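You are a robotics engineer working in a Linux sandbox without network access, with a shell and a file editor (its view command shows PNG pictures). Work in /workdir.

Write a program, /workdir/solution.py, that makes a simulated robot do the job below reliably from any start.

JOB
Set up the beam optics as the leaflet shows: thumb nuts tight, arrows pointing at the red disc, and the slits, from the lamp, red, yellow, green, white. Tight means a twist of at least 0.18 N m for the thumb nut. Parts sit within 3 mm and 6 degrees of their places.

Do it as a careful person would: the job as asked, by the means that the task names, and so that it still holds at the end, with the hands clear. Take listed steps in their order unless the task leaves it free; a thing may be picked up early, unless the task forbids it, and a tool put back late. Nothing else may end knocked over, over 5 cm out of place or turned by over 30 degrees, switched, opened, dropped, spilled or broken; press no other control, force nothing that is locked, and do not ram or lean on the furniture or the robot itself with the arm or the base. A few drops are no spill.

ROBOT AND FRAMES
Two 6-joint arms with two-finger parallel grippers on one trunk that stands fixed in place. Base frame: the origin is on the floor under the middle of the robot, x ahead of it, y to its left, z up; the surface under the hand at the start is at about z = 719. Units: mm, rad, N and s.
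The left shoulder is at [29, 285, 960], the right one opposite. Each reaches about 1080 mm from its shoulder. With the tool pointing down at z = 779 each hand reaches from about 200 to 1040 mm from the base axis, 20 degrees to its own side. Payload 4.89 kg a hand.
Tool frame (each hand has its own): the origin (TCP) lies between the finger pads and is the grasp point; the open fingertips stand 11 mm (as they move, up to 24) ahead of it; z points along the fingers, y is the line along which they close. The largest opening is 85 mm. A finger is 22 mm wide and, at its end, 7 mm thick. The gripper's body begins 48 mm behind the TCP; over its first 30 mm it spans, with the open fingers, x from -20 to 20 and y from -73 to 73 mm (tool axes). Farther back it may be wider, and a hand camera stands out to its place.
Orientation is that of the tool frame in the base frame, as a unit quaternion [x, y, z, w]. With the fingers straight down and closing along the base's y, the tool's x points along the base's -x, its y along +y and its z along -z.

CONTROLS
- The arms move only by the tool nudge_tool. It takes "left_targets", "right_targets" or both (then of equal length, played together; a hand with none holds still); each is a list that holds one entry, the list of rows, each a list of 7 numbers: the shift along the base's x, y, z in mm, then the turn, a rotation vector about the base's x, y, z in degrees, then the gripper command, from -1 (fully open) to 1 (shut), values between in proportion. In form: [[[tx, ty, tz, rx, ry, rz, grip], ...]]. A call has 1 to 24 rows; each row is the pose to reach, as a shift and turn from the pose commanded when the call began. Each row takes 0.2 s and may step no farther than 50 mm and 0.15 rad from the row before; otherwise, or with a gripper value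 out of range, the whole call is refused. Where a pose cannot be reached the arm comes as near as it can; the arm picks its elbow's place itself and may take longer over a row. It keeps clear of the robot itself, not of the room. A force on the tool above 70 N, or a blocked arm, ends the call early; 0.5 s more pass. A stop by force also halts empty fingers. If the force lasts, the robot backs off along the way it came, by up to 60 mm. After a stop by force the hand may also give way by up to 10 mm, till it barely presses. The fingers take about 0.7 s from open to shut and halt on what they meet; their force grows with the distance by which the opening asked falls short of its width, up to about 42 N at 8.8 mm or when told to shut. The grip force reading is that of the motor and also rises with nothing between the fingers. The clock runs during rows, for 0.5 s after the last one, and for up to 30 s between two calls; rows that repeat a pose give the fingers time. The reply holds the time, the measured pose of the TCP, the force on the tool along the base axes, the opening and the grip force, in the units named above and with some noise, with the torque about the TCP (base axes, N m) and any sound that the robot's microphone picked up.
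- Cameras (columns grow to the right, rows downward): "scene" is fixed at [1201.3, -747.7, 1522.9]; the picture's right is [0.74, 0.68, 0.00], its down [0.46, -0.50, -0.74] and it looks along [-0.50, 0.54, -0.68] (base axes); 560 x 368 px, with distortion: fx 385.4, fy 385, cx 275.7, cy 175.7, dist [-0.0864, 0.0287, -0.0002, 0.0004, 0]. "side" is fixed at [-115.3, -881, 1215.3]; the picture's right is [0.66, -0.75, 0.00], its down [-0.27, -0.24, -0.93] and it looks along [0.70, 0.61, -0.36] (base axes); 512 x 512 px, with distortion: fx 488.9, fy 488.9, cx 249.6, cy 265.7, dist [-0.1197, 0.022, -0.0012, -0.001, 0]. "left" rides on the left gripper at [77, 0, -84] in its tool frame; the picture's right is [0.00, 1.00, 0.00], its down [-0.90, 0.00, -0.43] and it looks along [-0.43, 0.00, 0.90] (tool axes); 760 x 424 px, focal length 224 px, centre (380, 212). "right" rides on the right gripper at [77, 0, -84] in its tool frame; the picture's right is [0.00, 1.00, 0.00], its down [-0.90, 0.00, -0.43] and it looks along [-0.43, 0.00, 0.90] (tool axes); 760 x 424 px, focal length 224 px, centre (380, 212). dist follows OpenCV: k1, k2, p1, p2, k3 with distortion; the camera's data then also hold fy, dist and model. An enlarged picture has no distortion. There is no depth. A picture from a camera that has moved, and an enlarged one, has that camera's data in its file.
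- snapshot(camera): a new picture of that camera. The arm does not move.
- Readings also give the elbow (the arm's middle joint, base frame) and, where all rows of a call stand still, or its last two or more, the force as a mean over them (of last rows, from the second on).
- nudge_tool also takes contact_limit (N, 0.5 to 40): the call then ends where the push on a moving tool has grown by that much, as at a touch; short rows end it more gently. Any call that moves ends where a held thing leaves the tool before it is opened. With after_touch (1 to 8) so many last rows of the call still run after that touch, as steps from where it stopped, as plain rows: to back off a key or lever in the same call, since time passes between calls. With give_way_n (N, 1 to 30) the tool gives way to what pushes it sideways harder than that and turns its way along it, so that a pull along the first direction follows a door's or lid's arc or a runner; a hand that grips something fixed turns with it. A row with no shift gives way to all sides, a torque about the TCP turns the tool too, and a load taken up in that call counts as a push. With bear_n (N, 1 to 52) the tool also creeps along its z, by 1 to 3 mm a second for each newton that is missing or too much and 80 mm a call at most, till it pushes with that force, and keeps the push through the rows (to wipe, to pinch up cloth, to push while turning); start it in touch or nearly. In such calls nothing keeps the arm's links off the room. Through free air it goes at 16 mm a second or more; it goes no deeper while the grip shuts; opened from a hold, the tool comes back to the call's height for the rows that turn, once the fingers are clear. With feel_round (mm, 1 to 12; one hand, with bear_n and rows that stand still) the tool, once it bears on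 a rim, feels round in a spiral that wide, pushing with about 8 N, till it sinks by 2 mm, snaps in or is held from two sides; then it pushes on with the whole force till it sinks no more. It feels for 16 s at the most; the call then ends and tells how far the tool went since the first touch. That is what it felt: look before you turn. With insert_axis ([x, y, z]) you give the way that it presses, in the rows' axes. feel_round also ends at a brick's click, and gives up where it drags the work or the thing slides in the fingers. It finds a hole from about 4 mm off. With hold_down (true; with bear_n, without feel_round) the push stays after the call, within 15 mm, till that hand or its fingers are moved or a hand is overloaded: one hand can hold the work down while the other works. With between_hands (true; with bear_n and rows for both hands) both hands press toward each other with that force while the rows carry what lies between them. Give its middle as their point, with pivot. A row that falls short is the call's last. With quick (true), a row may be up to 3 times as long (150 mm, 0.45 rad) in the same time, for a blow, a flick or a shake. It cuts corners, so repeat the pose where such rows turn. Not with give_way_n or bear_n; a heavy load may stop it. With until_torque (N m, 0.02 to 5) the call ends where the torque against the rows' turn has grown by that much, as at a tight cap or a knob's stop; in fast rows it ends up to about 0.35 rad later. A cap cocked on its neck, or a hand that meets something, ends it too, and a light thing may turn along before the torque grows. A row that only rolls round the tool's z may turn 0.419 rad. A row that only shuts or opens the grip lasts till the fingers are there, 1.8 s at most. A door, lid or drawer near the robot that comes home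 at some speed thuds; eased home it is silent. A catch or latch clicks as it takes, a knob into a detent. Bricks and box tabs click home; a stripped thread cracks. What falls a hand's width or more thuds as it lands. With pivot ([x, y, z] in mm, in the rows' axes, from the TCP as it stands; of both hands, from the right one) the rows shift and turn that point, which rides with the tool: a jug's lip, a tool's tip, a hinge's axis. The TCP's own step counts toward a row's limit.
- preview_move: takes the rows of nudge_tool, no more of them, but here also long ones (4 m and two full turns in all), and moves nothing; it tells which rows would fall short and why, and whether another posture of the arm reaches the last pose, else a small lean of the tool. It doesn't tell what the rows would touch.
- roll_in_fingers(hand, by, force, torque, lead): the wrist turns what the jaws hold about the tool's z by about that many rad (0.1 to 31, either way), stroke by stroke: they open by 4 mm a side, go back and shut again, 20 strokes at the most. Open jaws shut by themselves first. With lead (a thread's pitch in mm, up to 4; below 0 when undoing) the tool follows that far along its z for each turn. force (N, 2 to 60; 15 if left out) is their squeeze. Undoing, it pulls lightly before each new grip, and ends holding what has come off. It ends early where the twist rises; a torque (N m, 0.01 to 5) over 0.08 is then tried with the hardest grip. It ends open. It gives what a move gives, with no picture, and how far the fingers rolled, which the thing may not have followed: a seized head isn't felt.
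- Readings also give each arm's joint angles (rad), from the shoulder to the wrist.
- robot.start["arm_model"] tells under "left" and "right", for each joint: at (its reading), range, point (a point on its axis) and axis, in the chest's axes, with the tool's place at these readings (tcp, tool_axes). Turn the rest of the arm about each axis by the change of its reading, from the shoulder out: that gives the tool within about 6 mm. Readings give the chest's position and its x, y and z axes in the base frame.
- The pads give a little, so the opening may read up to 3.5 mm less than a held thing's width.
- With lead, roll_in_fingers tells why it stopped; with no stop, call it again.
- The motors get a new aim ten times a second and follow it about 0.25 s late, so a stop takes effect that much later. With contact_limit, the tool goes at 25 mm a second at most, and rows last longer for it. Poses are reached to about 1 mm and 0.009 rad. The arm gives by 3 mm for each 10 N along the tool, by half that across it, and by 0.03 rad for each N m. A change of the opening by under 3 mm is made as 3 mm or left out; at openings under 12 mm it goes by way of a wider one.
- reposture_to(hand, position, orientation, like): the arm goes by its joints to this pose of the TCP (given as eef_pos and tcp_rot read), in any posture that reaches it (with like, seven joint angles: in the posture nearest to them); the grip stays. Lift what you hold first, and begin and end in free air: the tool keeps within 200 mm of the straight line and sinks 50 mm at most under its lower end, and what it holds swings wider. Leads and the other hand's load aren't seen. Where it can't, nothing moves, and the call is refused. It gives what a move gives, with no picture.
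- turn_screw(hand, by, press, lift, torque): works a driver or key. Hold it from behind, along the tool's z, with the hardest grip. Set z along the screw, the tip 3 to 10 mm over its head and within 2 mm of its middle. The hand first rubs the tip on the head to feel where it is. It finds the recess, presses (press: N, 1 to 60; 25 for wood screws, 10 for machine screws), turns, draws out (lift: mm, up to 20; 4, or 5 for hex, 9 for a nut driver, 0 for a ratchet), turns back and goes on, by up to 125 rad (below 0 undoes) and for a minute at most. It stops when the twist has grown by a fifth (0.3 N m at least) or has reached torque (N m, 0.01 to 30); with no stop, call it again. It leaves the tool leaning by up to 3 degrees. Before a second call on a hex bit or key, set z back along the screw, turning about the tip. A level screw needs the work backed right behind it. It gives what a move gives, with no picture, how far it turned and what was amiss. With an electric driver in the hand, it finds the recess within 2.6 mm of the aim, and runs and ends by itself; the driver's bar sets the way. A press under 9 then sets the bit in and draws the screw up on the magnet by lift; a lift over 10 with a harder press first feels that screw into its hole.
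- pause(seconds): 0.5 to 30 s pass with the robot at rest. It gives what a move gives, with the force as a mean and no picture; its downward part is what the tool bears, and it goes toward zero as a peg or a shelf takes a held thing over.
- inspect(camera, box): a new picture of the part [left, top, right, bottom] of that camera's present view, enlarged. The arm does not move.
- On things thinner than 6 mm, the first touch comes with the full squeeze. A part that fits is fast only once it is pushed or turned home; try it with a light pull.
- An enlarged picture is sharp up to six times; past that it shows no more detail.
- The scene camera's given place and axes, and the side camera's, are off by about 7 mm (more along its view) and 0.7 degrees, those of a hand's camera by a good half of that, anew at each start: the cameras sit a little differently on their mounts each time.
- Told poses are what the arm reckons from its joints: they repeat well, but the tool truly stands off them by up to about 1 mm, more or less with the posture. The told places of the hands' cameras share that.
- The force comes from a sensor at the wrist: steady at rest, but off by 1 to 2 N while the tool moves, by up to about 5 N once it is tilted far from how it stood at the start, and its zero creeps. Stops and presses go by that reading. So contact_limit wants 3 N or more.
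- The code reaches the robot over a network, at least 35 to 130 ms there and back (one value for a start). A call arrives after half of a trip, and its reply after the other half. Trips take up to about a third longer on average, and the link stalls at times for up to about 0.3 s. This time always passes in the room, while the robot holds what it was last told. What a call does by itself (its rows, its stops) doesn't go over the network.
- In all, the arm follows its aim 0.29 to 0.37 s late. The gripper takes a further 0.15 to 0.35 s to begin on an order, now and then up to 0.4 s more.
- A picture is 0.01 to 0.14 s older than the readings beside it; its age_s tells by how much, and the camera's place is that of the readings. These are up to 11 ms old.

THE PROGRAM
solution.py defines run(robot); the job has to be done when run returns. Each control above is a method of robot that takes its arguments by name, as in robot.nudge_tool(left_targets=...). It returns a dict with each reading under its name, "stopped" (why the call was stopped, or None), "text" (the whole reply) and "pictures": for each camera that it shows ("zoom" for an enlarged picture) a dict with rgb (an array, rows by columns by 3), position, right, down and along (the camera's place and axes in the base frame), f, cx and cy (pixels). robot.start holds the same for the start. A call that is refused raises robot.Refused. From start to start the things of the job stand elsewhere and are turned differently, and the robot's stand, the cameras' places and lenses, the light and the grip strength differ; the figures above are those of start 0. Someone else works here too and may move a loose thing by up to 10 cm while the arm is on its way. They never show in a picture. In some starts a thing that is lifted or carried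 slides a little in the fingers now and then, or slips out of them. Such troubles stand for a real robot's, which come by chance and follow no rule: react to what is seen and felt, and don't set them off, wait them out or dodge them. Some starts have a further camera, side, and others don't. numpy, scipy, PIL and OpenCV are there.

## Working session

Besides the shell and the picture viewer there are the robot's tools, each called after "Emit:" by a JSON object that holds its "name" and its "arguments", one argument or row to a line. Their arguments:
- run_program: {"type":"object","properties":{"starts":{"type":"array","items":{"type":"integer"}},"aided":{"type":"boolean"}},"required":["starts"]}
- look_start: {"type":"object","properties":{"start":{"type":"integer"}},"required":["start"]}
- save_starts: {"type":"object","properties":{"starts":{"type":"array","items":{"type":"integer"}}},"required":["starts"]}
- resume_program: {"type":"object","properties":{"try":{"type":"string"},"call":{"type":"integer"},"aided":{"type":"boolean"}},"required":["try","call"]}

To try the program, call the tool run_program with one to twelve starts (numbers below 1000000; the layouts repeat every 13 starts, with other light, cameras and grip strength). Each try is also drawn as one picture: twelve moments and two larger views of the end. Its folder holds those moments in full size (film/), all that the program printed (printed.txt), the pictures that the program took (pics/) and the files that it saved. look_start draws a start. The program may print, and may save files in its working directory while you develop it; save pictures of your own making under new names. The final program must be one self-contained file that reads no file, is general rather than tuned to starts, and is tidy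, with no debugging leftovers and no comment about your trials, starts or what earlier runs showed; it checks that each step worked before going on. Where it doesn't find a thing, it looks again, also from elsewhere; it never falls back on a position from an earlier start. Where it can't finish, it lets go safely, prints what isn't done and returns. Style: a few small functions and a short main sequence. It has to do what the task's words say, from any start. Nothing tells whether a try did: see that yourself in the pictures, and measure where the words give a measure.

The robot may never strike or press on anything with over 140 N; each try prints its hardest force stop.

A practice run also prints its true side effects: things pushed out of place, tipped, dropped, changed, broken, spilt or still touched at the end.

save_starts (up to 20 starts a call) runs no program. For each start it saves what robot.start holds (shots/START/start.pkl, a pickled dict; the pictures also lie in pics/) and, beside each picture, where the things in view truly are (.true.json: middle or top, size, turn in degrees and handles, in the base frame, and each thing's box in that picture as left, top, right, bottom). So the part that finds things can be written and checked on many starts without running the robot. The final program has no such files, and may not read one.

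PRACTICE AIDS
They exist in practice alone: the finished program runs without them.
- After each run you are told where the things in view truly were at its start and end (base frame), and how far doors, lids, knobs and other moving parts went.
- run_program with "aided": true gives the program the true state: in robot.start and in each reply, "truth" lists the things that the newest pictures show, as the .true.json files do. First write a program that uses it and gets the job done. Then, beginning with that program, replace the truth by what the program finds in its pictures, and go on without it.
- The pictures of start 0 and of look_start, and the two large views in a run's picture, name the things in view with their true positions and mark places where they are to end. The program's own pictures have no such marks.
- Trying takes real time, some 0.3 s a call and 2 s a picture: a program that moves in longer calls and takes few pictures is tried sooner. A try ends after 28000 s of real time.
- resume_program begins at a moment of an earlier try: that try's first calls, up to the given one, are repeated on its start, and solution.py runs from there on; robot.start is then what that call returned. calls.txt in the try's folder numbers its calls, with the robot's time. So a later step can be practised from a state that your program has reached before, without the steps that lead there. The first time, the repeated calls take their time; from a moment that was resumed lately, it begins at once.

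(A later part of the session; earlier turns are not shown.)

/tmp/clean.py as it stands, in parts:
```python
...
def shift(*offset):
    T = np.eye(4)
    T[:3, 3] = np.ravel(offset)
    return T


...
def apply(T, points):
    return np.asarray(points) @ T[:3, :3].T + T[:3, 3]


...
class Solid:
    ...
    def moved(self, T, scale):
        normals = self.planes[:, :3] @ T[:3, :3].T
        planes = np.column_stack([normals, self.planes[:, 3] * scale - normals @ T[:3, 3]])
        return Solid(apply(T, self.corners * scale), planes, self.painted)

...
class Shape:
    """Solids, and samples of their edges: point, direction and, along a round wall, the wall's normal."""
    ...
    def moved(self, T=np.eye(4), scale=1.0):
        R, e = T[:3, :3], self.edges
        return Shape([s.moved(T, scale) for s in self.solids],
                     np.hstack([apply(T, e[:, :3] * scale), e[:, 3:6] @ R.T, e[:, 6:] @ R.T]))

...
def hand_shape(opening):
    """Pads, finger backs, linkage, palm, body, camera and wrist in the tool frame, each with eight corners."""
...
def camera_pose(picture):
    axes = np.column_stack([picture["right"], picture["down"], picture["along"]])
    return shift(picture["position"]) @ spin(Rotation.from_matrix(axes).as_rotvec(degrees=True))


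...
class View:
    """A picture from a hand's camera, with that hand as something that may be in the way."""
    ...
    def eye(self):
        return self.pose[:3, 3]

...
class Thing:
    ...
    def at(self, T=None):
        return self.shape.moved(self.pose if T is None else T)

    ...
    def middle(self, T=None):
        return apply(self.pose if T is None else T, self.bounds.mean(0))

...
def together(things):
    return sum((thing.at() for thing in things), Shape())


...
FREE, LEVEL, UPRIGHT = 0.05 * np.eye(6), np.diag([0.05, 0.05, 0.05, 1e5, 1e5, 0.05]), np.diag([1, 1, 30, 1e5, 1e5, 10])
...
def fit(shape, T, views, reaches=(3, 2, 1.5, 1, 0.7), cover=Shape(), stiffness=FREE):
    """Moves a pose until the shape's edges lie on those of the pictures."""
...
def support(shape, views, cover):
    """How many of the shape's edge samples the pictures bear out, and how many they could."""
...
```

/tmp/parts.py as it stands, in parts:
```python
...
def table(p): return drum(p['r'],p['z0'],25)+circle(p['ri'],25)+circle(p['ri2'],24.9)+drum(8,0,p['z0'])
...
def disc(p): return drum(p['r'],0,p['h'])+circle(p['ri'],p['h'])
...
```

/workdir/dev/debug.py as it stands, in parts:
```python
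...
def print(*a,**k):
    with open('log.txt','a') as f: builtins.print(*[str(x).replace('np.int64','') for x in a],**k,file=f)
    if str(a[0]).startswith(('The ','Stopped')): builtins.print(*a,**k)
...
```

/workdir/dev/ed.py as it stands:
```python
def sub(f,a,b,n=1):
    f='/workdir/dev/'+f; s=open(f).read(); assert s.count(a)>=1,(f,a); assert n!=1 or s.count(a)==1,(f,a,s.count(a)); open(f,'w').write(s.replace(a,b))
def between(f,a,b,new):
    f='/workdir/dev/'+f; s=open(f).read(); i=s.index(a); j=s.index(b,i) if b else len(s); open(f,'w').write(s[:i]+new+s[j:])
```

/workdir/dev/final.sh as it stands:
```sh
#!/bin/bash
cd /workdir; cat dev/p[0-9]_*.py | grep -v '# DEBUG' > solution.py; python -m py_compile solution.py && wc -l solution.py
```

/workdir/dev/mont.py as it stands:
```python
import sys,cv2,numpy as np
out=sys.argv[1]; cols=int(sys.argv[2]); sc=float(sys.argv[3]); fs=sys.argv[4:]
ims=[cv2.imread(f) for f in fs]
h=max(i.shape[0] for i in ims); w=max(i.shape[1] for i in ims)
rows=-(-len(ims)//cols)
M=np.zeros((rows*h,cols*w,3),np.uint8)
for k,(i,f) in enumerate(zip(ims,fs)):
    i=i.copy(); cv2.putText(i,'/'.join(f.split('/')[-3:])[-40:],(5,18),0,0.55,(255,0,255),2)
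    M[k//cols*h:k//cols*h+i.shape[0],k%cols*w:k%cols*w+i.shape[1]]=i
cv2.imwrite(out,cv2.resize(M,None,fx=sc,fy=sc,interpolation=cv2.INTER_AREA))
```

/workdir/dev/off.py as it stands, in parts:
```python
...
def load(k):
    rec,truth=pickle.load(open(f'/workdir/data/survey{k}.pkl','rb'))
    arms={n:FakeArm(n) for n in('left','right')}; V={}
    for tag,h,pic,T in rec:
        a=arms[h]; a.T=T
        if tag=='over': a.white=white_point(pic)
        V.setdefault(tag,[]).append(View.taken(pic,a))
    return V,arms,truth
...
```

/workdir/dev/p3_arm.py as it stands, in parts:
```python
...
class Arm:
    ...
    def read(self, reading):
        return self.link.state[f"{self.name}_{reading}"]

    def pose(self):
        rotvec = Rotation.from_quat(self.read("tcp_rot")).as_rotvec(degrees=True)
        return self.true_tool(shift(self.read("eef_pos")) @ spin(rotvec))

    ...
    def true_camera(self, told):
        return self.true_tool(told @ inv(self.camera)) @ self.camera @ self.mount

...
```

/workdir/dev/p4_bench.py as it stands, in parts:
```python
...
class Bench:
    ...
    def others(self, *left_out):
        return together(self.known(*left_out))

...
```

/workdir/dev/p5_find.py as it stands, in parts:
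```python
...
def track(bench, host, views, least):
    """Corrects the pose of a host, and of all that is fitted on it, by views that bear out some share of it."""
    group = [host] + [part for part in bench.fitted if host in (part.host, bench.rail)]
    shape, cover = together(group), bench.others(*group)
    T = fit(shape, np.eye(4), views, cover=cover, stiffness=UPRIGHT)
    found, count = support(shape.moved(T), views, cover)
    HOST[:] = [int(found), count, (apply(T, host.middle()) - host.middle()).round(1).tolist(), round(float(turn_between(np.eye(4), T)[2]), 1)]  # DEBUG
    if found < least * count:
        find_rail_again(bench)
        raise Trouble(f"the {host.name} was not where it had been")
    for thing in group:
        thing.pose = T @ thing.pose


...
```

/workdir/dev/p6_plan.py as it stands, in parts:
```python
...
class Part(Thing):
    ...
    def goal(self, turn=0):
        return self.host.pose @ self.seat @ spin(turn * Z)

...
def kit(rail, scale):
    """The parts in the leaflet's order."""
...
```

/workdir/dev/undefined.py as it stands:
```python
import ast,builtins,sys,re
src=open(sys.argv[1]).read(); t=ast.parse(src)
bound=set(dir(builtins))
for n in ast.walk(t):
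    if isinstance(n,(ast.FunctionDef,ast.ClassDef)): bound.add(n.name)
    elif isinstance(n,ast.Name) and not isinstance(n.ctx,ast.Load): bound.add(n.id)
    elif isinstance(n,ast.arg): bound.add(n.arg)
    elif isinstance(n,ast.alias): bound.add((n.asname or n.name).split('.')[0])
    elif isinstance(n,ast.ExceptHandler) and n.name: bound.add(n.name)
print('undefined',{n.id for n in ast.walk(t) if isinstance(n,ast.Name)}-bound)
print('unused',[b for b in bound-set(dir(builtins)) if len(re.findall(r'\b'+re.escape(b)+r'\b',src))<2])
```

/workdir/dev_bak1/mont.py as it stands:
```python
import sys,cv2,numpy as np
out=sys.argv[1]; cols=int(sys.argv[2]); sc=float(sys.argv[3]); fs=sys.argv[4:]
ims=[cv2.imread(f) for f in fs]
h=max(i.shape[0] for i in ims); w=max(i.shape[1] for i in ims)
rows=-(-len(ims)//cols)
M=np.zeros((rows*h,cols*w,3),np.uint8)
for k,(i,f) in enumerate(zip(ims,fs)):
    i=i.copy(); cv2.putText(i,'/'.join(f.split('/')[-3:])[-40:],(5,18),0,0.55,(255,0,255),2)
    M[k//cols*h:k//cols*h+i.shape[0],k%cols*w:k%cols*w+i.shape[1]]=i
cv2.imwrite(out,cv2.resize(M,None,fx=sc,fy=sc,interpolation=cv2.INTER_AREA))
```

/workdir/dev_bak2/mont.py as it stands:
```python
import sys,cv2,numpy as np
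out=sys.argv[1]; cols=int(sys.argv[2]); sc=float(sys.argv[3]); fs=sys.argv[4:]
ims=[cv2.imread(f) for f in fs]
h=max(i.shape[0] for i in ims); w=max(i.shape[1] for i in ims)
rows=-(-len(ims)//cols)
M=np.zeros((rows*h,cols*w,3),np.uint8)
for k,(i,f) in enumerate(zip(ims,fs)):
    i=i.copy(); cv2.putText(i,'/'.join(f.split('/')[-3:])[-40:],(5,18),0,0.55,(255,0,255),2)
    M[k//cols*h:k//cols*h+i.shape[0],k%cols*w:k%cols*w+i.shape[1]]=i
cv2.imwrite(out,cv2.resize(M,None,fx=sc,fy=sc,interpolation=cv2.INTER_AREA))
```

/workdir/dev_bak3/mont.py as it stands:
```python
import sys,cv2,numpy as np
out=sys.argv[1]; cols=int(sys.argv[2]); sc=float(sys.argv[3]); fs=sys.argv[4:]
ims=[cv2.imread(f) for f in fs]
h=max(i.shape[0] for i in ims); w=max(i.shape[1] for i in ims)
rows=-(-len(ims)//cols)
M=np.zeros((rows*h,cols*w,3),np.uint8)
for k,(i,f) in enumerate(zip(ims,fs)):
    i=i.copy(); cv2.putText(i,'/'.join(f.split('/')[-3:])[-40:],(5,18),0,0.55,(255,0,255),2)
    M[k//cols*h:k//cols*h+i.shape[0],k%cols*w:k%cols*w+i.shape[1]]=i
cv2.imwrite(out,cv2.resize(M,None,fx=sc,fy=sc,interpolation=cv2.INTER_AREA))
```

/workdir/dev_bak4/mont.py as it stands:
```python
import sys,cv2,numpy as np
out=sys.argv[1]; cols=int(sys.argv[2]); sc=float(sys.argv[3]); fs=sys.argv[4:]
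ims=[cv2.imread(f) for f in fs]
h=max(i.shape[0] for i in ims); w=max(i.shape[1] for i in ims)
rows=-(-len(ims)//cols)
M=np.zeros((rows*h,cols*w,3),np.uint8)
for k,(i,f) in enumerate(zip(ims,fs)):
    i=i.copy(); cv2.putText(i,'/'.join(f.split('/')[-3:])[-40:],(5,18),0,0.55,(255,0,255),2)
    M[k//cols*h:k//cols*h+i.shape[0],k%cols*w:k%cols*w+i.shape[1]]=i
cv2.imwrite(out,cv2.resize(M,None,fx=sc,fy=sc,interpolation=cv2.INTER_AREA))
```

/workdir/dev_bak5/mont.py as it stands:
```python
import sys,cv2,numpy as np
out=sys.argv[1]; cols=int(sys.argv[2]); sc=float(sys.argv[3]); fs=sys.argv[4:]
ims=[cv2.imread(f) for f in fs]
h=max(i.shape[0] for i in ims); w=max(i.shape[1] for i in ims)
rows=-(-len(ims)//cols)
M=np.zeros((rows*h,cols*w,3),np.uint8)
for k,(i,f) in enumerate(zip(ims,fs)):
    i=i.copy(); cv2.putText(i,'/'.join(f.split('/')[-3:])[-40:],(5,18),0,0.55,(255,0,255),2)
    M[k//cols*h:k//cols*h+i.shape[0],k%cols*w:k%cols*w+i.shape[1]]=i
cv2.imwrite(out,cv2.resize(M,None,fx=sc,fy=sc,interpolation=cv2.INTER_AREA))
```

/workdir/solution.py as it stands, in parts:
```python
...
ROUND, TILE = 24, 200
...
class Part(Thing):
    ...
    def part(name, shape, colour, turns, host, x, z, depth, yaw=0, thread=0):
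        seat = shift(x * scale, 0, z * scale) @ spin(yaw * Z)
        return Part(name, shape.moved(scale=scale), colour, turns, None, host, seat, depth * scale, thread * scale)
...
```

Emit:
{"name": "run_program", "arguments": {
  "starts": [2007,2008,2009,2010,2011,2012,2013]
}}

```text
start 2007: the program ran to its end; ended at 2015 s after 899 calls; force stops 0; side effects: none; picture: runs/033_start2007/film.png
truly, at the start (base frame, mm): optics rail middle [907.0, 79.0, 743.0], turned -85.0 degrees; blue slit housing middle [759.0, 536.0, 743.0], turned 167.0 degrees; collimator block middle [979.0, 311.0, 744.0], turned -57.0 degrees; orange slit housing middle [521.0, -208.0, 743.0], turned 66.0 degrees; collimator block middle [668.0, -361.0, 744.0], turned 33.0 degrees; green slit card middle [1016.0, -362.0, 726.0], turned -122.0 degrees; red slit card middle [968.0, -470.0, 726.0], turned 33.0 degrees; white slit card middle [776.0, -363.0, 726.0], turned -146.0 degrees; yellow slit card middle [920.0, -501.0, 726.0], turned 94.0 degrees; setting lamp middle [737.0, 385.0, 755.0], turned -17.0 degrees; light sensor middle [880.0, -235.0, 767.0], turned -137.0 degrees; sample table middle [1109.0, -342.0, 732.0], turned 132.0 degrees; test disc middle [986.0, 451.0, 735.0], turned 174.0 degrees; thumb nut middle [684.0, 226.0, 741.0], turned -176.0 degrees; thumb nut middle [799.0, -102.0, 731.0], turned -168.0 degrees; parts board middle [685.0, -112.0, 725.0], turned -72.0 degrees
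truly, at the end (base frame, mm): optics rail middle [906.0, 79.0, 743.0], turned -85.0 degrees; blue slit housing middle [895.0, 201.0, 764.0], turned -85.0 degrees; collimator block middle [922.0, -92.0, 785.0], turned -86.0 degrees; orange slit housing middle [917.0, -41.0, 764.0], turned 95.0 degrees; collimator block middle [891.0, 252.0, 785.0], turned 96.0 degrees; green slit card middle [917.0, -39.0, 787.0], turned 95.0 degrees; red slit card middle [893.0, 224.0, 787.0], turned -85.0 degrees; white slit card middle [919.0, -64.0, 787.0], turned 95.0 degrees; yellow slit card middle [895.0, 198.0, 787.0], turned -84.0 degrees; setting lamp middle [885.0, 309.0, 773.0], turned -85.0 degrees; light sensor middle [927.0, -152.0, 773.0], turned 95.0 degrees; sample table middle [906.0, 80.0, 754.0], turned 128.0 degrees; test disc middle [906.0, 80.0, 768.0], turned 145.0 degrees; thumb nut middle [900.0, 150.0, 761.0], turned -35.0 degrees; thumb nut middle [913.0, 9.0, 761.0], turned -121.0 degrees
The thumb nut of the blue housing stood 0.32 N m.
The thumb nut of the orange housing stood 0.31 N m.
The beam optics are set up.

start 2008: the program ran to its end; ended at 1926 s after 863 calls; force stops 0; side effects: none; picture: runs/033_start2008/film.png
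truly, at the start (base frame, mm): optics rail middle [912.0, 138.0, 739.0], turned -93.0 degrees; blue slit housing middle [744.0, 585.0, 748.0], turned -88.0 degrees; collimator block middle [778.0, 150.0, 740.0], turned 172.0 degrees; orange slit housing middle [656.0, -145.0, 750.0], turned -178.0 degrees; collimator block middle [833.0, 39.0, 740.0], turned 128.0 degrees; green slit card middle [558.0, -240.0, 722.0], turned 76.0 degrees; red slit card middle [993.0, -402.0, 722.0], turned 110.0 degrees; white slit card middle [685.0, -332.0, 722.0], turned 72.0 degrees; yellow slit card middle [1019.0, -321.0, 722.0], turned -119.0 degrees; setting lamp middle [808.0, 363.0, 746.0], turned -72.0 degrees; light sensor middle [602.0, -342.0, 746.0], turned 101.0 degrees; sample table middle [1018.0, -173.0, 728.0], turned 16.0 degrees; test disc middle [929.0, 469.0, 732.0], turned -176.0 degrees; thumb nut middle [692.0, 315.0, 737.0], turned 116.0 degrees; thumb nut middle [819.0, -134.0, 727.0], turned -24.0 degrees; parts board middle [713.0, 413.0, 721.0], turned -95.0 degrees
truly, at the end (base frame, mm): optics rail middle [912.0, 138.0, 739.0], turned -93.0 degrees; blue slit housing middle [918.0, 256.0, 759.0], turned -93.0 degrees; collimator block middle [905.0, -30.0, 779.0], turned 87.0 degrees; orange slit housing middle [907.0, 19.0, 759.0], turned 87.0 degrees; collimator block middle [920.0, 306.0, 779.0], turned 87.0 degrees; green slit card middle [907.0, 22.0, 781.0], turned -93.0 degrees; red slit card middle [918.0, 279.0, 781.0], turned 87.0 degrees; white slit card middle [906.0, -3.0, 781.0], turned -93.0 degrees; yellow slit card middle [918.0, 254.0, 781.0], turned 87.0 degrees; setting lamp middle [923.0, 362.0, 768.0], turned -93.0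 degrees; light sensor middle [902.0, -86.0, 768.0], turned 87.0 degrees; sample table middle [912.0, 138.0, 749.0], turned 23.0 degrees; test disc middle [911.0, 137.0, 763.0], turned 159.0 degrees; thumb nut middle [915.0, 207.0, 756.0], turned -71.0 degrees; thumb nut middle [909.0, 69.0, 756.0], turned -96.0 degrees
The thumb nut of the blue housing: it was no longer there.
The thumb nut of the blue housing stood 0.27 N m.
The thumb nut of the orange housing stood 0.24 N m.
The thumb nut of the orange housing stood 0.25 N m.
The beam optics are set up.

start 2009: the program ran to its end; ended at 1877 s after 811 calls; force stops 0; side effects: none; picture: runs/033_start2009/film.png
truly, at the start (base frame, mm): optics rail middle [839.0, 64.0, 737.0], turned -82.0 degrees; blue slit housing middle [476.0, 316.0, 745.0], turned 51.0 degrees; collimator block middle [561.0, 444.0, 738.0], turned 46.0 degrees; orange slit housing middle [955.0, -434.0, 737.0], turned -82.0 degrees; collimator block middle [761.0, 35.0, 738.0], turned -96.0 degrees; green slit card middle [538.0, -235.0, 721.0], turned 119.0 degrees; red slit card middle [699.0, -510.0, 721.0], turned 3.0 degrees; white slit card middle [755.0, -44.0, 721.0], turned -17.0 degrees; yellow slit card middle [989.0, -177.0, 721.0], turned -116.0 degrees; setting lamp middle [718.0, 560.0, 744.0], turned 32.0 degrees; light sensor middle [641.0, -265.0, 755.0], turned 24.0 degrees; sample table middle [759.0, -345.0, 728.0], turned -43.0 degrees; test disc middle [867.0, 470.0, 726.0], turned 67.0 degrees; thumb nut middle [624.0, 207.0, 736.0], turned 9.0 degrees; thumb nut middle [633.0, -21.0, 727.0], turned 4.0 degrees; parts board middle [671.0, -197.0, 720.0], turned -88.0 degrees
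truly, at the end (base frame, mm): optics rail middle [837.0, 63.0, 737.0], turned -83.0 degrees; blue slit housing middle [823.0, 178.0, 757.0], turned -82.0 degrees; collimator block middle [816.0, 226.0, 777.0], turned 97.0 degrees; orange slit housing middle [852.0, -52.0, 757.0], turned 97.0 degrees; collimator block middle [858.0, -100.0, 777.0], turned -83.0 degrees; green slit card middle [852.0, -50.0, 778.0], turned -83.0 degrees; red slit card middle [820.0, 200.0, 778.0], turned 98.0 degrees; white slit card middle [855.0, -73.0, 778.0], turned -83.0 degrees; yellow slit card middle [823.0, 176.0, 778.0], turned 98.0 degrees; setting lamp middle [809.0, 280.0, 765.0], turned -82.0 degrees; light sensor middle [865.0, -155.0, 765.0], turned 97.0 degrees; sample table middle [837.0, 63.0, 747.0], turned -128.0 degrees; test disc middle [837.0, 63.0, 761.0], turned 43.0 degrees; thumb nut middle [829.0, 130.0, 754.0], turned -1.0 degrees; thumb nut middle [846.0, -3.0, 754.0], turned -54.0 degrees
The thumb nut of the blue housing stood 0.26 N m.
The thumb nut of the orange housing stood 0.28 N m.
The red disc: the sample table was not where it had been.
The beam optics are set up.

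start 2010: the program ran to its end; ended at 1821 s after 802 calls; force stops 0; side effects: none; picture: runs/033_start2010/film.png
truly, at the start (base frame, mm): optics rail middle [898.0, -108.0, 743.0], turned -90.0 degrees; blue slit housing middle [680.0, -39.0, 743.0], turned -9.0 degrees; collimator block middle [816.0, -174.0, 744.0], turned -52.0 degrees; orange slit housing middle [719.0, -422.0, 753.0], turned -155.0 degrees; collimator block middle [648.0, 77.0, 744.0], turned 17.0 degrees; green slit card middle [694.0, -655.0, 724.0], turned 143.0 degrees; red slit card middle [809.0, -280.0, 728.0], turned -120.0 degrees; white slit card middle [998.0, -612.0, 724.0], turned 171.0 degrees; yellow slit card middle [603.0, -620.0, 724.0], turned 79.0 degrees; setting lamp middle [906.0, 256.0, 761.0], turned 37.0 degrees; light sensor middle [904.0, -509.0, 768.0], turned 31.0 degrees; sample table middle [553.0, -515.0, 731.0], turned 79.0 degrees; test disc middle [935.0, 357.0, 724.0], turned -158.0 degrees; thumb nut middle [784.0, -25.0, 730.0], turned -97.0 degrees; thumb nut middle [674.0, -123.0, 730.0], turned 102.0 degrees; parts board middle [751.0, -391.0, 723.0], turned -89.0 degrees
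truly, at the end (base frame, mm): optics rail middle [898.0, -108.0, 743.0], turned -91.0 degrees; blue slit housing middle [899.0, 21.0, 765.0], turned -90.0 degrees; collimator block middle [897.0, -291.0, 787.0], turned -90.0 degrees; orange slit housing middle [897.0, -237.0, 765.0], turned 90.0 degrees; collimator block middle [899.0, 75.0, 787.0], turned 90.0 degrees; green slit card middle [897.0, -234.0, 789.0], turned 90.0 degrees; red slit card middle [899.0, 45.0, 789.0], turned 90.0 degrees; white slit card middle [897.0, -261.0, 789.0], turned 90.0 degrees; yellow slit card middle [899.0, 18.0, 789.0], turned 90.0 degrees; setting lamp middle [900.0, 138.0, 775.0], turned -91.0 degrees; light sensor middle [895.0, -353.0, 775.0], turned 90.0 degrees; sample table middle [897.0, -108.0, 754.0], turned 114.0 degrees; test disc middle [897.0, -108.0, 769.0], turned -164.0 degrees; thumb nut middle [897.0, -183.0, 762.0], turned -39.0 degrees; thumb nut middle [898.0, -33.0, 762.0], turned -134.0 degrees
The thumb nut of the blue housing stood 0.34 N m.
The thumb nut of the orange housing stood 0.34 N m.
The red slit card: it slipped out of the fingers.
The red disc: it slipped out of the fingers.
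The beam optics are set up.

start 2011: the program ran to its end; ended at 1781 s after 793 calls; force stops 0; side effects: none; picture: runs/033_start2011/film.png
truly, at the start (base frame, mm): optics rail middle [865.0, 136.0, 743.0], turned -88.0 degrees; blue slit housing middle [609.0, 379.0, 753.0], turned -42.0 degrees; collimator block middle [732.0, 232.0, 744.0], turned 130.0 degrees; orange slit housing middle [678.0, -259.0, 753.0], turned 110.0 degrees; collimator block middle [677.0, 160.0, 744.0], turned 88.0 degrees; green slit card middle [578.0, -180.0, 726.0], turned 86.0 degrees; red slit card middle [757.0, -462.0, 726.0], turned -167.0 degrees; white slit card middle [601.0, -373.0, 726.0], turned -129.0 degrees; yellow slit card middle [494.0, -200.0, 726.0], turned 22.0 degrees; setting lamp middle [936.0, 598.0, 750.0], turned -153.0 degrees; light sensor middle [791.0, -23.0, 750.0], turned -118.0 degrees; sample table middle [1091.0, -221.0, 732.0], turned -128.0 degrees; test disc middle [1057.0, 408.0, 726.0], turned -108.0 degrees; thumb nut middle [755.0, 313.0, 731.0], turned 72.0 degrees; thumb nut middle [737.0, 129.0, 731.0], turned -55.0 degrees; parts board middle [710.0, -170.0, 725.0], turned -88.0 degrees
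truly, at the end (base frame, mm): optics rail middle [865.0, 136.0, 743.0], turned -88.0 degrees; blue slit housing middle [861.0, 252.0, 763.0], turned -88.0 degrees; collimator block middle [870.0, -29.0, 783.0], turned 93.0 degrees; orange slit housing middle [869.0, 20.0, 763.0], turned 92.0 degrees; collimator block middle [860.0, 301.0, 783.0], turned 92.0 degrees; green slit card middle [869.0, 22.0, 785.0], turned -88.0 degrees; red slit card middle [860.0, 274.0, 785.0], turned 92.0 degrees; white slit card middle [869.0, -2.0, 785.0], turned 92.0 degrees; yellow slit card middle [861.0, 250.0, 785.0], turned 92.0 degrees; setting lamp middle [858.0, 358.0, 771.0], turned -89.0 degrees; light sensor middle [872.0, -85.0, 771.0], turned 92.0 degrees; sample table middle [865.0, 136.0, 753.0], turned -128.0 degrees; test disc middle [864.0, 136.0, 767.0], turned -83.0 degrees; thumb nut middle [867.0, 68.0, 760.0], turned -24.0 degrees; thumb nut middle [863.0, 204.0, 760.0], turned -120.0 degrees; parts board middle [611.0, 386.0, 725.0], turned -100.0 degrees
The thumb nut of the blue housing stood 0.29 N m.
The thumb nut of the orange housing stood 0.28 N m.
The red slit card: it slipped out of the fingers.
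The beam optics are set up.

start 2012: the program ran to its end; ended at 2073 s after 883 calls; force stops 0; side effects: none; picture: runs/033_start2012/film.png
truly, at the start (base frame, mm): optics rail middle [886.0, 104.0, 744.0], turned -87.0 degrees; blue slit housing middle [503.0, 286.0, 745.0], turned 110.0 degrees; collimator block middle [853.0, 430.0, 755.0], turned 71.0 degrees; orange slit housing middle [650.0, 110.0, 745.0], turned -142.0 degrees; collimator block middle [696.0, -264.0, 756.0], turned -18.0 degrees; green slit card middle [823.0, -454.0, 726.0], turned -160.0 degrees; red slit card middle [762.0, -320.0, 726.0], turned -79.0 degrees; white slit card middle [524.0, -327.0, 726.0], turned 115.0 degrees; yellow slit card middle [1035.0, -203.0, 726.0], turned -12.0 degrees; setting lamp middle [769.0, 571.0, 752.0], turned -121.0 degrees; light sensor middle [822.0, -128.0, 743.0], turned 165.0 degrees; sample table middle [963.0, -363.0, 733.0], turned 176.0 degrees; test disc middle [1029.0, 443.0, 726.0], turned 130.0 degrees; thumb nut middle [603.0, 484.0, 741.0], turned -43.0 degrees; thumb nut middle [777.0, -114.0, 731.0], turned -79.0 degrees; parts board middle [674.0, -153.0, 725.0], turned -71.0 degrees
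truly, at the end (base frame, mm): optics rail middle [886.0, 104.0, 744.0], turned -87.0 degrees; blue slit housing middle [879.0, 231.0, 766.0], turned -87.0 degrees; collimator block middle [896.0, -77.0, 788.0], turned 93.0 degrees; orange slit housing middle [893.0, -23.0, 766.0], turned 93.0 degrees; collimator block middle [876.0, 285.0, 788.0], turned 93.0 degrees; green slit card middle [893.0, -20.0, 790.0], turned 93.0 degrees; red slit card middle [877.0, 255.0, 790.0], turned 93.0 degrees; white slit card middle [895.0, -47.0, 790.0], turned 93.0 degrees; yellow slit card middle [879.0, 229.0, 790.0], turned 93.0 degrees; setting lamp middle [873.0, 345.0, 776.0], turned -87.0 degrees; light sensor middle [900.0, -137.0, 776.0], turned 93.0 degrees; sample table middle [886.0, 104.0, 756.0], turned -162.0 degrees; test disc middle [886.0, 105.0, 770.0], turned 109.0 degrees; thumb nut middle [882.0, 178.0, 763.0], turned 170.0 degrees; thumb nut middle [890.0, 30.0, 763.0], turned 53.0 degrees; parts board middle [649.0, 417.0, 725.0], turned -84.0 degrees
The thumb nut of the blue housing stood 0.36 N m.
The thumb nut of the orange housing stood 0.36 N m.
The beam optics are set up.

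start 2013: the program ran to its end; ended at 1838 s after 795 calls; force stops 0; side effects: none; picture: runs/033_start2013/film.png
truly, at the start (base frame, mm): optics rail middle [888.0, 38.0, 744.0], turned -85.0 degrees; blue slit housing middle [717.0, 20.0, 744.0], turned 102.0 degrees; collimator block middle [775.0, 70.0, 745.0], turned -156.0 degrees; orange slit housing middle [555.0, -161.0, 744.0], turned 73.0 degrees; collimator block middle [795.0, -81.0, 745.0], turned -110.0 degrees; green slit card middle [572.0, -444.0, 726.0], turned -101.0 degrees; red slit card middle [529.0, -309.0, 726.0], turned 180.0 degrees; white slit card middle [1020.0, -352.0, 726.0], turned -102.0 degrees; yellow slit card middle [905.0, -395.0, 726.0], turned -65.0 degrees; setting lamp middle [782.0, 359.0, 752.0], turned 89.0 degrees; light sensor middle [785.0, -266.0, 758.0], turned 66.0 degrees; sample table middle [1048.0, -220.0, 733.0], turned -162.0 degrees; test disc middle [911.0, 398.0, 736.0], turned 4.0 degrees; thumb nut middle [677.0, 239.0, 741.0], turned 66.0 degrees; thumb nut middle [635.0, -2.0, 731.0], turned -106.0 degrees; parts board middle [640.0, 270.0, 725.0], turned -74.0 degrees
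truly, at the end (base frame, mm): optics rail middle [888.0, 38.0, 744.0], turned -85.0 degrees; blue slit housing middle [877.0, 165.0, 766.0], turned -85.0 degrees; collimator block middle [872.0, 219.0, 788.0], turned -85.0 degrees; orange slit housing middle [899.0, -88.0, 766.0], turned 95.0 degrees; collimator block middle [903.0, -142.0, 788.0], turned -85.0 degrees; green slit card middle [898.0, -86.0, 790.0], turned 95.0 degrees; red slit card middle [875.0, 189.0, 790.0], turned 95.0 degrees; white slit card middle [900.0, -112.0, 790.0], turned -85.0 degrees; yellow slit card middle [877.0, 163.0, 790.0], turned 95.0 degrees; setting lamp middle [867.0, 279.0, 775.0], turned -85.0 degrees; light sensor middle [908.0, -202.0, 775.0], turned 95.0 degrees; sample table middle [887.0, 39.0, 755.0], turned -155.0 degrees; test disc middle [887.0, 39.0, 770.0], turned -31.0 degrees; thumb nut middle [881.0, 112.0, 763.0], turned 32.0 degrees; thumb nut middle [894.0, -35.0, 763.0], turned 10.0 degrees
The thumb nut of the blue housing stood 0.40 N m.
The thumb nut of the orange housing stood 0.37 N m.
The beam optics are set up.
```

```bash
cd /workdir; d=runs/033_start2009; python dev/mont.py /tmp/m.png 4 0.42 $(ls $d/pics/*zoom.png | sort -t/ -k4 -n | tail -35 | head -16)
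```

```text
(no output)
```

View /tmp/m.png

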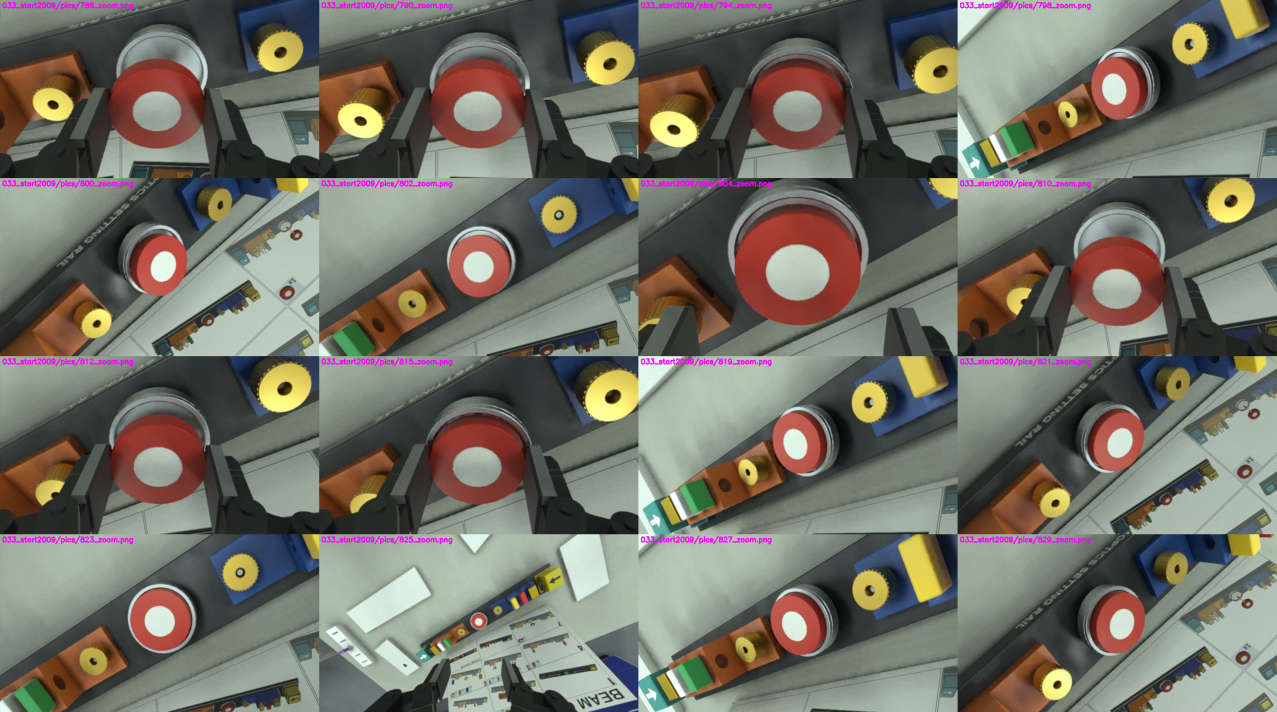

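```bash
cd /workdir; cat > /tmp/s4.py <<'E'
import sys; sys.argv=['','033_start2009']
exec(open('/workdir/dev/recal.py').read())
parts=kit(b.rail,b.scale); b.things=[b.rail,L,*parts]
for q in parts: q.pose=q.goal()
b.fitted=parts[:-1]; disc,table=parts[-1],parts[-2]; a=b.arms[0]
def V(n,op):
    f=f'{d}/pics/{n}_zoom'; j=json.load(open(f+'.json')); pose=camera_pose(j)
    return View(cv2.GaussianBlur(np.float32(cv2.imread(f+'.png')[:,:,::-1]/a.white),(0,0),.8),a.true_camera(pose),j['f'],np.array([j['cx'],j['cy']])-.5,Shape(hand_shape(op).solids[:7]).moved(pose@inv(a.camera)))
for ns,z in (((788,),24),((790,),9),((810,),24),((812,),9),((798,800,802),2),((819,821,823),0),((827,829,831),0)):
    vs=[V(n,46 if len(ns)==1 else 56) for n in ns]; disc.pose=fit(disc.shape,shift(0,0,z)@disc.goal(),vs,(6,4,3,2,1,.7))
    g=[b.rail]+b.fitted; Tr=fit(together(g),np.eye(4),vs,cover=b.others(*g),stiffness=UPRIGHT); cov=b.others(table); m=table.middle()
    out=[]
    for T0,re in ((np.eye(4),(3,2,1.5,1,.7)),(Tr,(3,2,1.5,1,.7)),(Tr,(1.5,1,.7))):
        T=fit(table.at(),T0,vs,re,cov,UPRIGHT); out.append(((apply(T,m)-m).round(1)[:2].tolist(),*map(int,support(table.at().moved(T),vs,cov))))
    print(ns,'disc',(disc.middle()-m).round(1)[:2],'rail',(apply(Tr,m)-m).round(1),out)
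E
python /tmp/s4.py | tail -8; grep -h -A9 '^red disc' runs/02[0179]*/log.txt | grep 'seated?' | cut -c1-90 | head -30
```

```text
[838.91  62.23 734.64] 0.9334343833241112 [array([ 4.16,  2.41, -1.97]), array([-5.84,  0.18,  5.95])] [np.float64(0.14966481881814742), np.float64(0.09539915699218227)] [901.9   79.14 718.57]
(788,) disc [-0.6 -2.2] rail [-1.6  0.2  0. ] [([0.3, 0.5], 126, 157), ([-2.5, 0.0], 165, 172), ([-2.5, 0.0], 165, 172)]
(790,) disc [-0.3 -1.1] rail [-1.5  0.   0. ] [([0.6, 0.6], 118, 140), ([-2.5, -0.2], 154, 155), ([-2.5, -0.2], 154, 155)]
(810,) disc [ 0.2 -1.1] rail [-1.6  0.2  0. ] [([0.8, 0.0], 123, 156), ([-1.9, 0.1], 174, 178), ([-1.9, 0.1], 174, 178)]
(812,) disc [ 1.  -1.3] rail [-1.3  0.1 -0. ] [([-0.7, 0.3], 92, 142), ([-1.7, -0.1], 139, 151), ([-1.7, -0.1], 139, 151)]
(798, 800, 802) disc [ 0.3 -1.1] rail [-1.7 -0.2  0.5] [([-1.8, -0.1], 382, 423), ([-1.9, -0.1], 371, 417), ([-1.9, -0.1], 374, 418)]
(819, 821, 823) disc [-2.1 -0.4] rail [-1.8 -0.4  0.4] [([-1.8, -0.6], 361, 383), ([-2.0, -0.6], 358, 394), ([-2.0, -0.6], 358, 394)]
(827, 829, 831) disc [-2.  -0.4] rail [-1.7 -0.3  0.4] [([-1.7, -0.5], 373, 391), ([-1.9, -0.6], 358, 395), ([-1.9, -0.6], 358, 395)]
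  seated? [ -0.6 -12.3   3.9] 6.5 [379, 407, [-0.2, 0.7, -0.2], 0.0]
  seated? [-0.3  0.2 -0.1] 1.1 [382, 390, [0.8, -0.7, -0.1], 0.0]
  seated? [-2.8  1.   0.1] 0.7 [230, 347, [0.7, 0.9, 0.1], 0.0]
  seated? [-0.6 -0.1 -0.1] 1.0 [367, 378, [0.9, 0.1, -0.1], -0.0]
  seated? [-0.3  0.3  0.1] 1.1 [387, 397, [0.6, -0.2, 0.0], 0.0]
  seated? [-0.5 -0.  -0.8] 0.4 [318, 394, [-0.6, -1.0, -0.1], -0.0]
  seated? [ 0.  -0.2 -0.9] 0.5 [347, 418, [1.2, -0.2, -0.0], 0.0]
  seated? [-0.  -0.1 -0.3] 0.7 [373, 403, [0.2, 0.2, -0.1], 0.0]
  seated? [-0.4  0.4  0.1] 1.0 [377, 397, [0.6, -1.1, -0.0], -0.0]
  seated? [ 0.2 -0.4 -0.1] 0.5 [396, 423, [1.0, 0.5, -0.1], -0.0]
  seated? [-0.3 -0.   0.2] 1.5 [391, 415, [0.6, 0.2, -0.1], -0.0]
  seated? [-0.4  0.1 -0.6] 1.1 [354, 405, [-0.1, 0.1, -0.1], 0.0]
  seated? [-0.1 -0.  -0. ] 0.6 [363, 398, [0.4, 0.2, -0.0], 0.0]
  seated? [ 0.2  0.5 -0.6] 0.6 [341, 385, [-0.2, -0.9, -0.1], 0.0]
  seated? [-0.2 -0.2 -0.2] 0.6 [399, 412, [0.2, -0.2, -0.1], 0.0]
  seated? [-0.  -0.3 -0.2] 0.4 [350, 395, [-0.1, 0.3, -0.1], -0.0]
```

```bash
cd /workdir; python - <<'E'
exec(open('dev/ed.py').read())
sub('p5_find.py','''    group = [host] + [part for part in bench.fitted if host in (part.host, bench.rail)]
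''','''    if host.turns == ROUND:  # its rings are easily taken for one another, so the rail gives the lead
        track(bench, bench.rail, views, least)
        host.pose = host.goal()
    group = [host] + [part for part in bench.fitted if host in (part.host, bench.rail)]
''')
E
cat >> /tmp/s4.py <<'E'
    r0={t:t.pose for t in b.things}; track(b,table,vs,.52); print('   new',(table.middle()-m).round(1),support(together(g),vs,b.others(*g)))
    for t in b.things: t.pose=r0[t]
E
python /tmp/s4.py | grep new; dev/final.sh; python dev/undefined.py solution.py; cp solution.py final_v3.py; rm -rf dev_bak5; cp -r dev dev_bak5
```

```text
   new [-2.5  0.   0. ] (np.int64(544), 649)
   new [-2.5 -0.2  0. ] (np.int64(504), 572)
   new [-1.9  0.1  0. ] (np.int64(485), 529)
   new [-1.7 -0.1 -0. ] (np.int64(440), 478)
   new [-1.9 -0.1  0.5] (np.int64(2808), 3487)
   new [-2.  -0.6  0.4] (np.int64(2857), 3473)
   new [-1.9 -0.6  0.4] (np.int64(2658), 3273)
1552 solution.py
undefined set()
unused ['__add__', '__call__', 'run']
```

Emit:
{"name": "run_program", "arguments": {
  "starts": [2014,2015,2016,2017,2018,2019,2020]
}}

```text
start 2014: the simulator could not run this start; take another

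start 2015: the simulator could not run this start; take another

start 2016: the simulator could not run this start; take another

start 2017: the simulator could not run this start; take another

start 2018: the simulator could not run this start; take another

start 2019: the simulator could not run this start; take another

start 2020: the simulator could not run this start; take another
```

```bash
cd /workdir; ls runs | tail -9; ls -la runs/034* 2>/dev/null | head -20; free -m; df -h /workdir /tmp | tail -2; ps aux --sort=-rss | head -6 | cut -c1-160; du -sh runs
```

```text
033_start2012
033_start2013
034_start2014
034_start2015
034_start2016
034_start2017
034_start2018
034_start2019
034_start2020
runs/034_start2014:
total 112
drwxr-xr-x   4 agent agent  4096 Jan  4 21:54 .
drwxr-xr-x 118 agent agent  4096 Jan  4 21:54 ..
drwxr-xr-x   2 agent agent 20480 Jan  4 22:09 .link
drwxr-xr-x   2 agent agent  4096 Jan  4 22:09 pics
-rw-r--r--   1 agent agent    50 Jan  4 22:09 printed.txt
-rw-r--r--   1 agent agent 74516 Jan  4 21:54 solution.py

runs/034_start2015:
total 116
drwxr-xr-x   4 agent agent  4096 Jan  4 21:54 .
drwxr-xr-x 118 agent agent  4096 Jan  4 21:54 ..
drwxr-xr-x   2 agent agent 20480 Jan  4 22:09 .link
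drwxr-xr-x   2 agent agent  4096 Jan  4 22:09 pics
-rw-r--r--   1 agent agent    50 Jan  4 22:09 printed.txt
-rw-r--r--   1 agent agent 74516 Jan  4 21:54 solution.py

runs/034_start2016:
total 116
               total        used        free      shared  buff/cache   available
Mem:            3984         385        3385          13         478        3599
Swap:              0           0           0
/dev/vda        252G   11G   71G  13% /
/dev/vda        252G   11G   71G  13% /
USER       PID %CPU %MEM    VSZ   RSS TTY      STAT START   TIME COMMAND
root         1  0.4  0.3  66048 13532 ?        S<Ll 06:51   3:51 /process_api --firecracker-init --addr 0.0.0.0:2024 --max-ws-buffer-size 32768 --block-local-co
agent     9560  0.0  0.1   7112  4236 ?        R    22:11   0:00 ps aux --sort=-rss
agent      487  0.0  0.0   6056  3528 ?        Ss   06:51   0:00 bash /dev/fd/3
agent     9562  0.0  0.0   7696  3404 ?        S    22:11   0:00 cut -c1-160
7.9G	runs
```

```bash
cd /workdir; tail -n 3 runs/034*/printed.txt | grep -v '^$' | paste - - | cut -c1-130; cmp solution.py final_v3.py && echo same
```

```text
==> runs/034_start2014/printed.txt <==	The thumb nut of the blue housing stood 0.31 N m.
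==> runs/034_start2015/printed.txt <==	The thumb nut of the blue housing stood 0.34 N m.
==> runs/034_start2016/printed.txt <==	The blue housing: it was no longer there.
==> runs/034_start2017/printed.txt <==	The thumb nut of the blue housing stood 0.33 N m.
==> runs/034_start2018/printed.txt <==	==> runs/034_start2019/printed.txt <==
The thumb nut of the blue housing stood 0.34 N m.	==> runs/034_start2020/printed.txt <==
The thumb nut of the blue housing stood 0.31 N m.	
same
```

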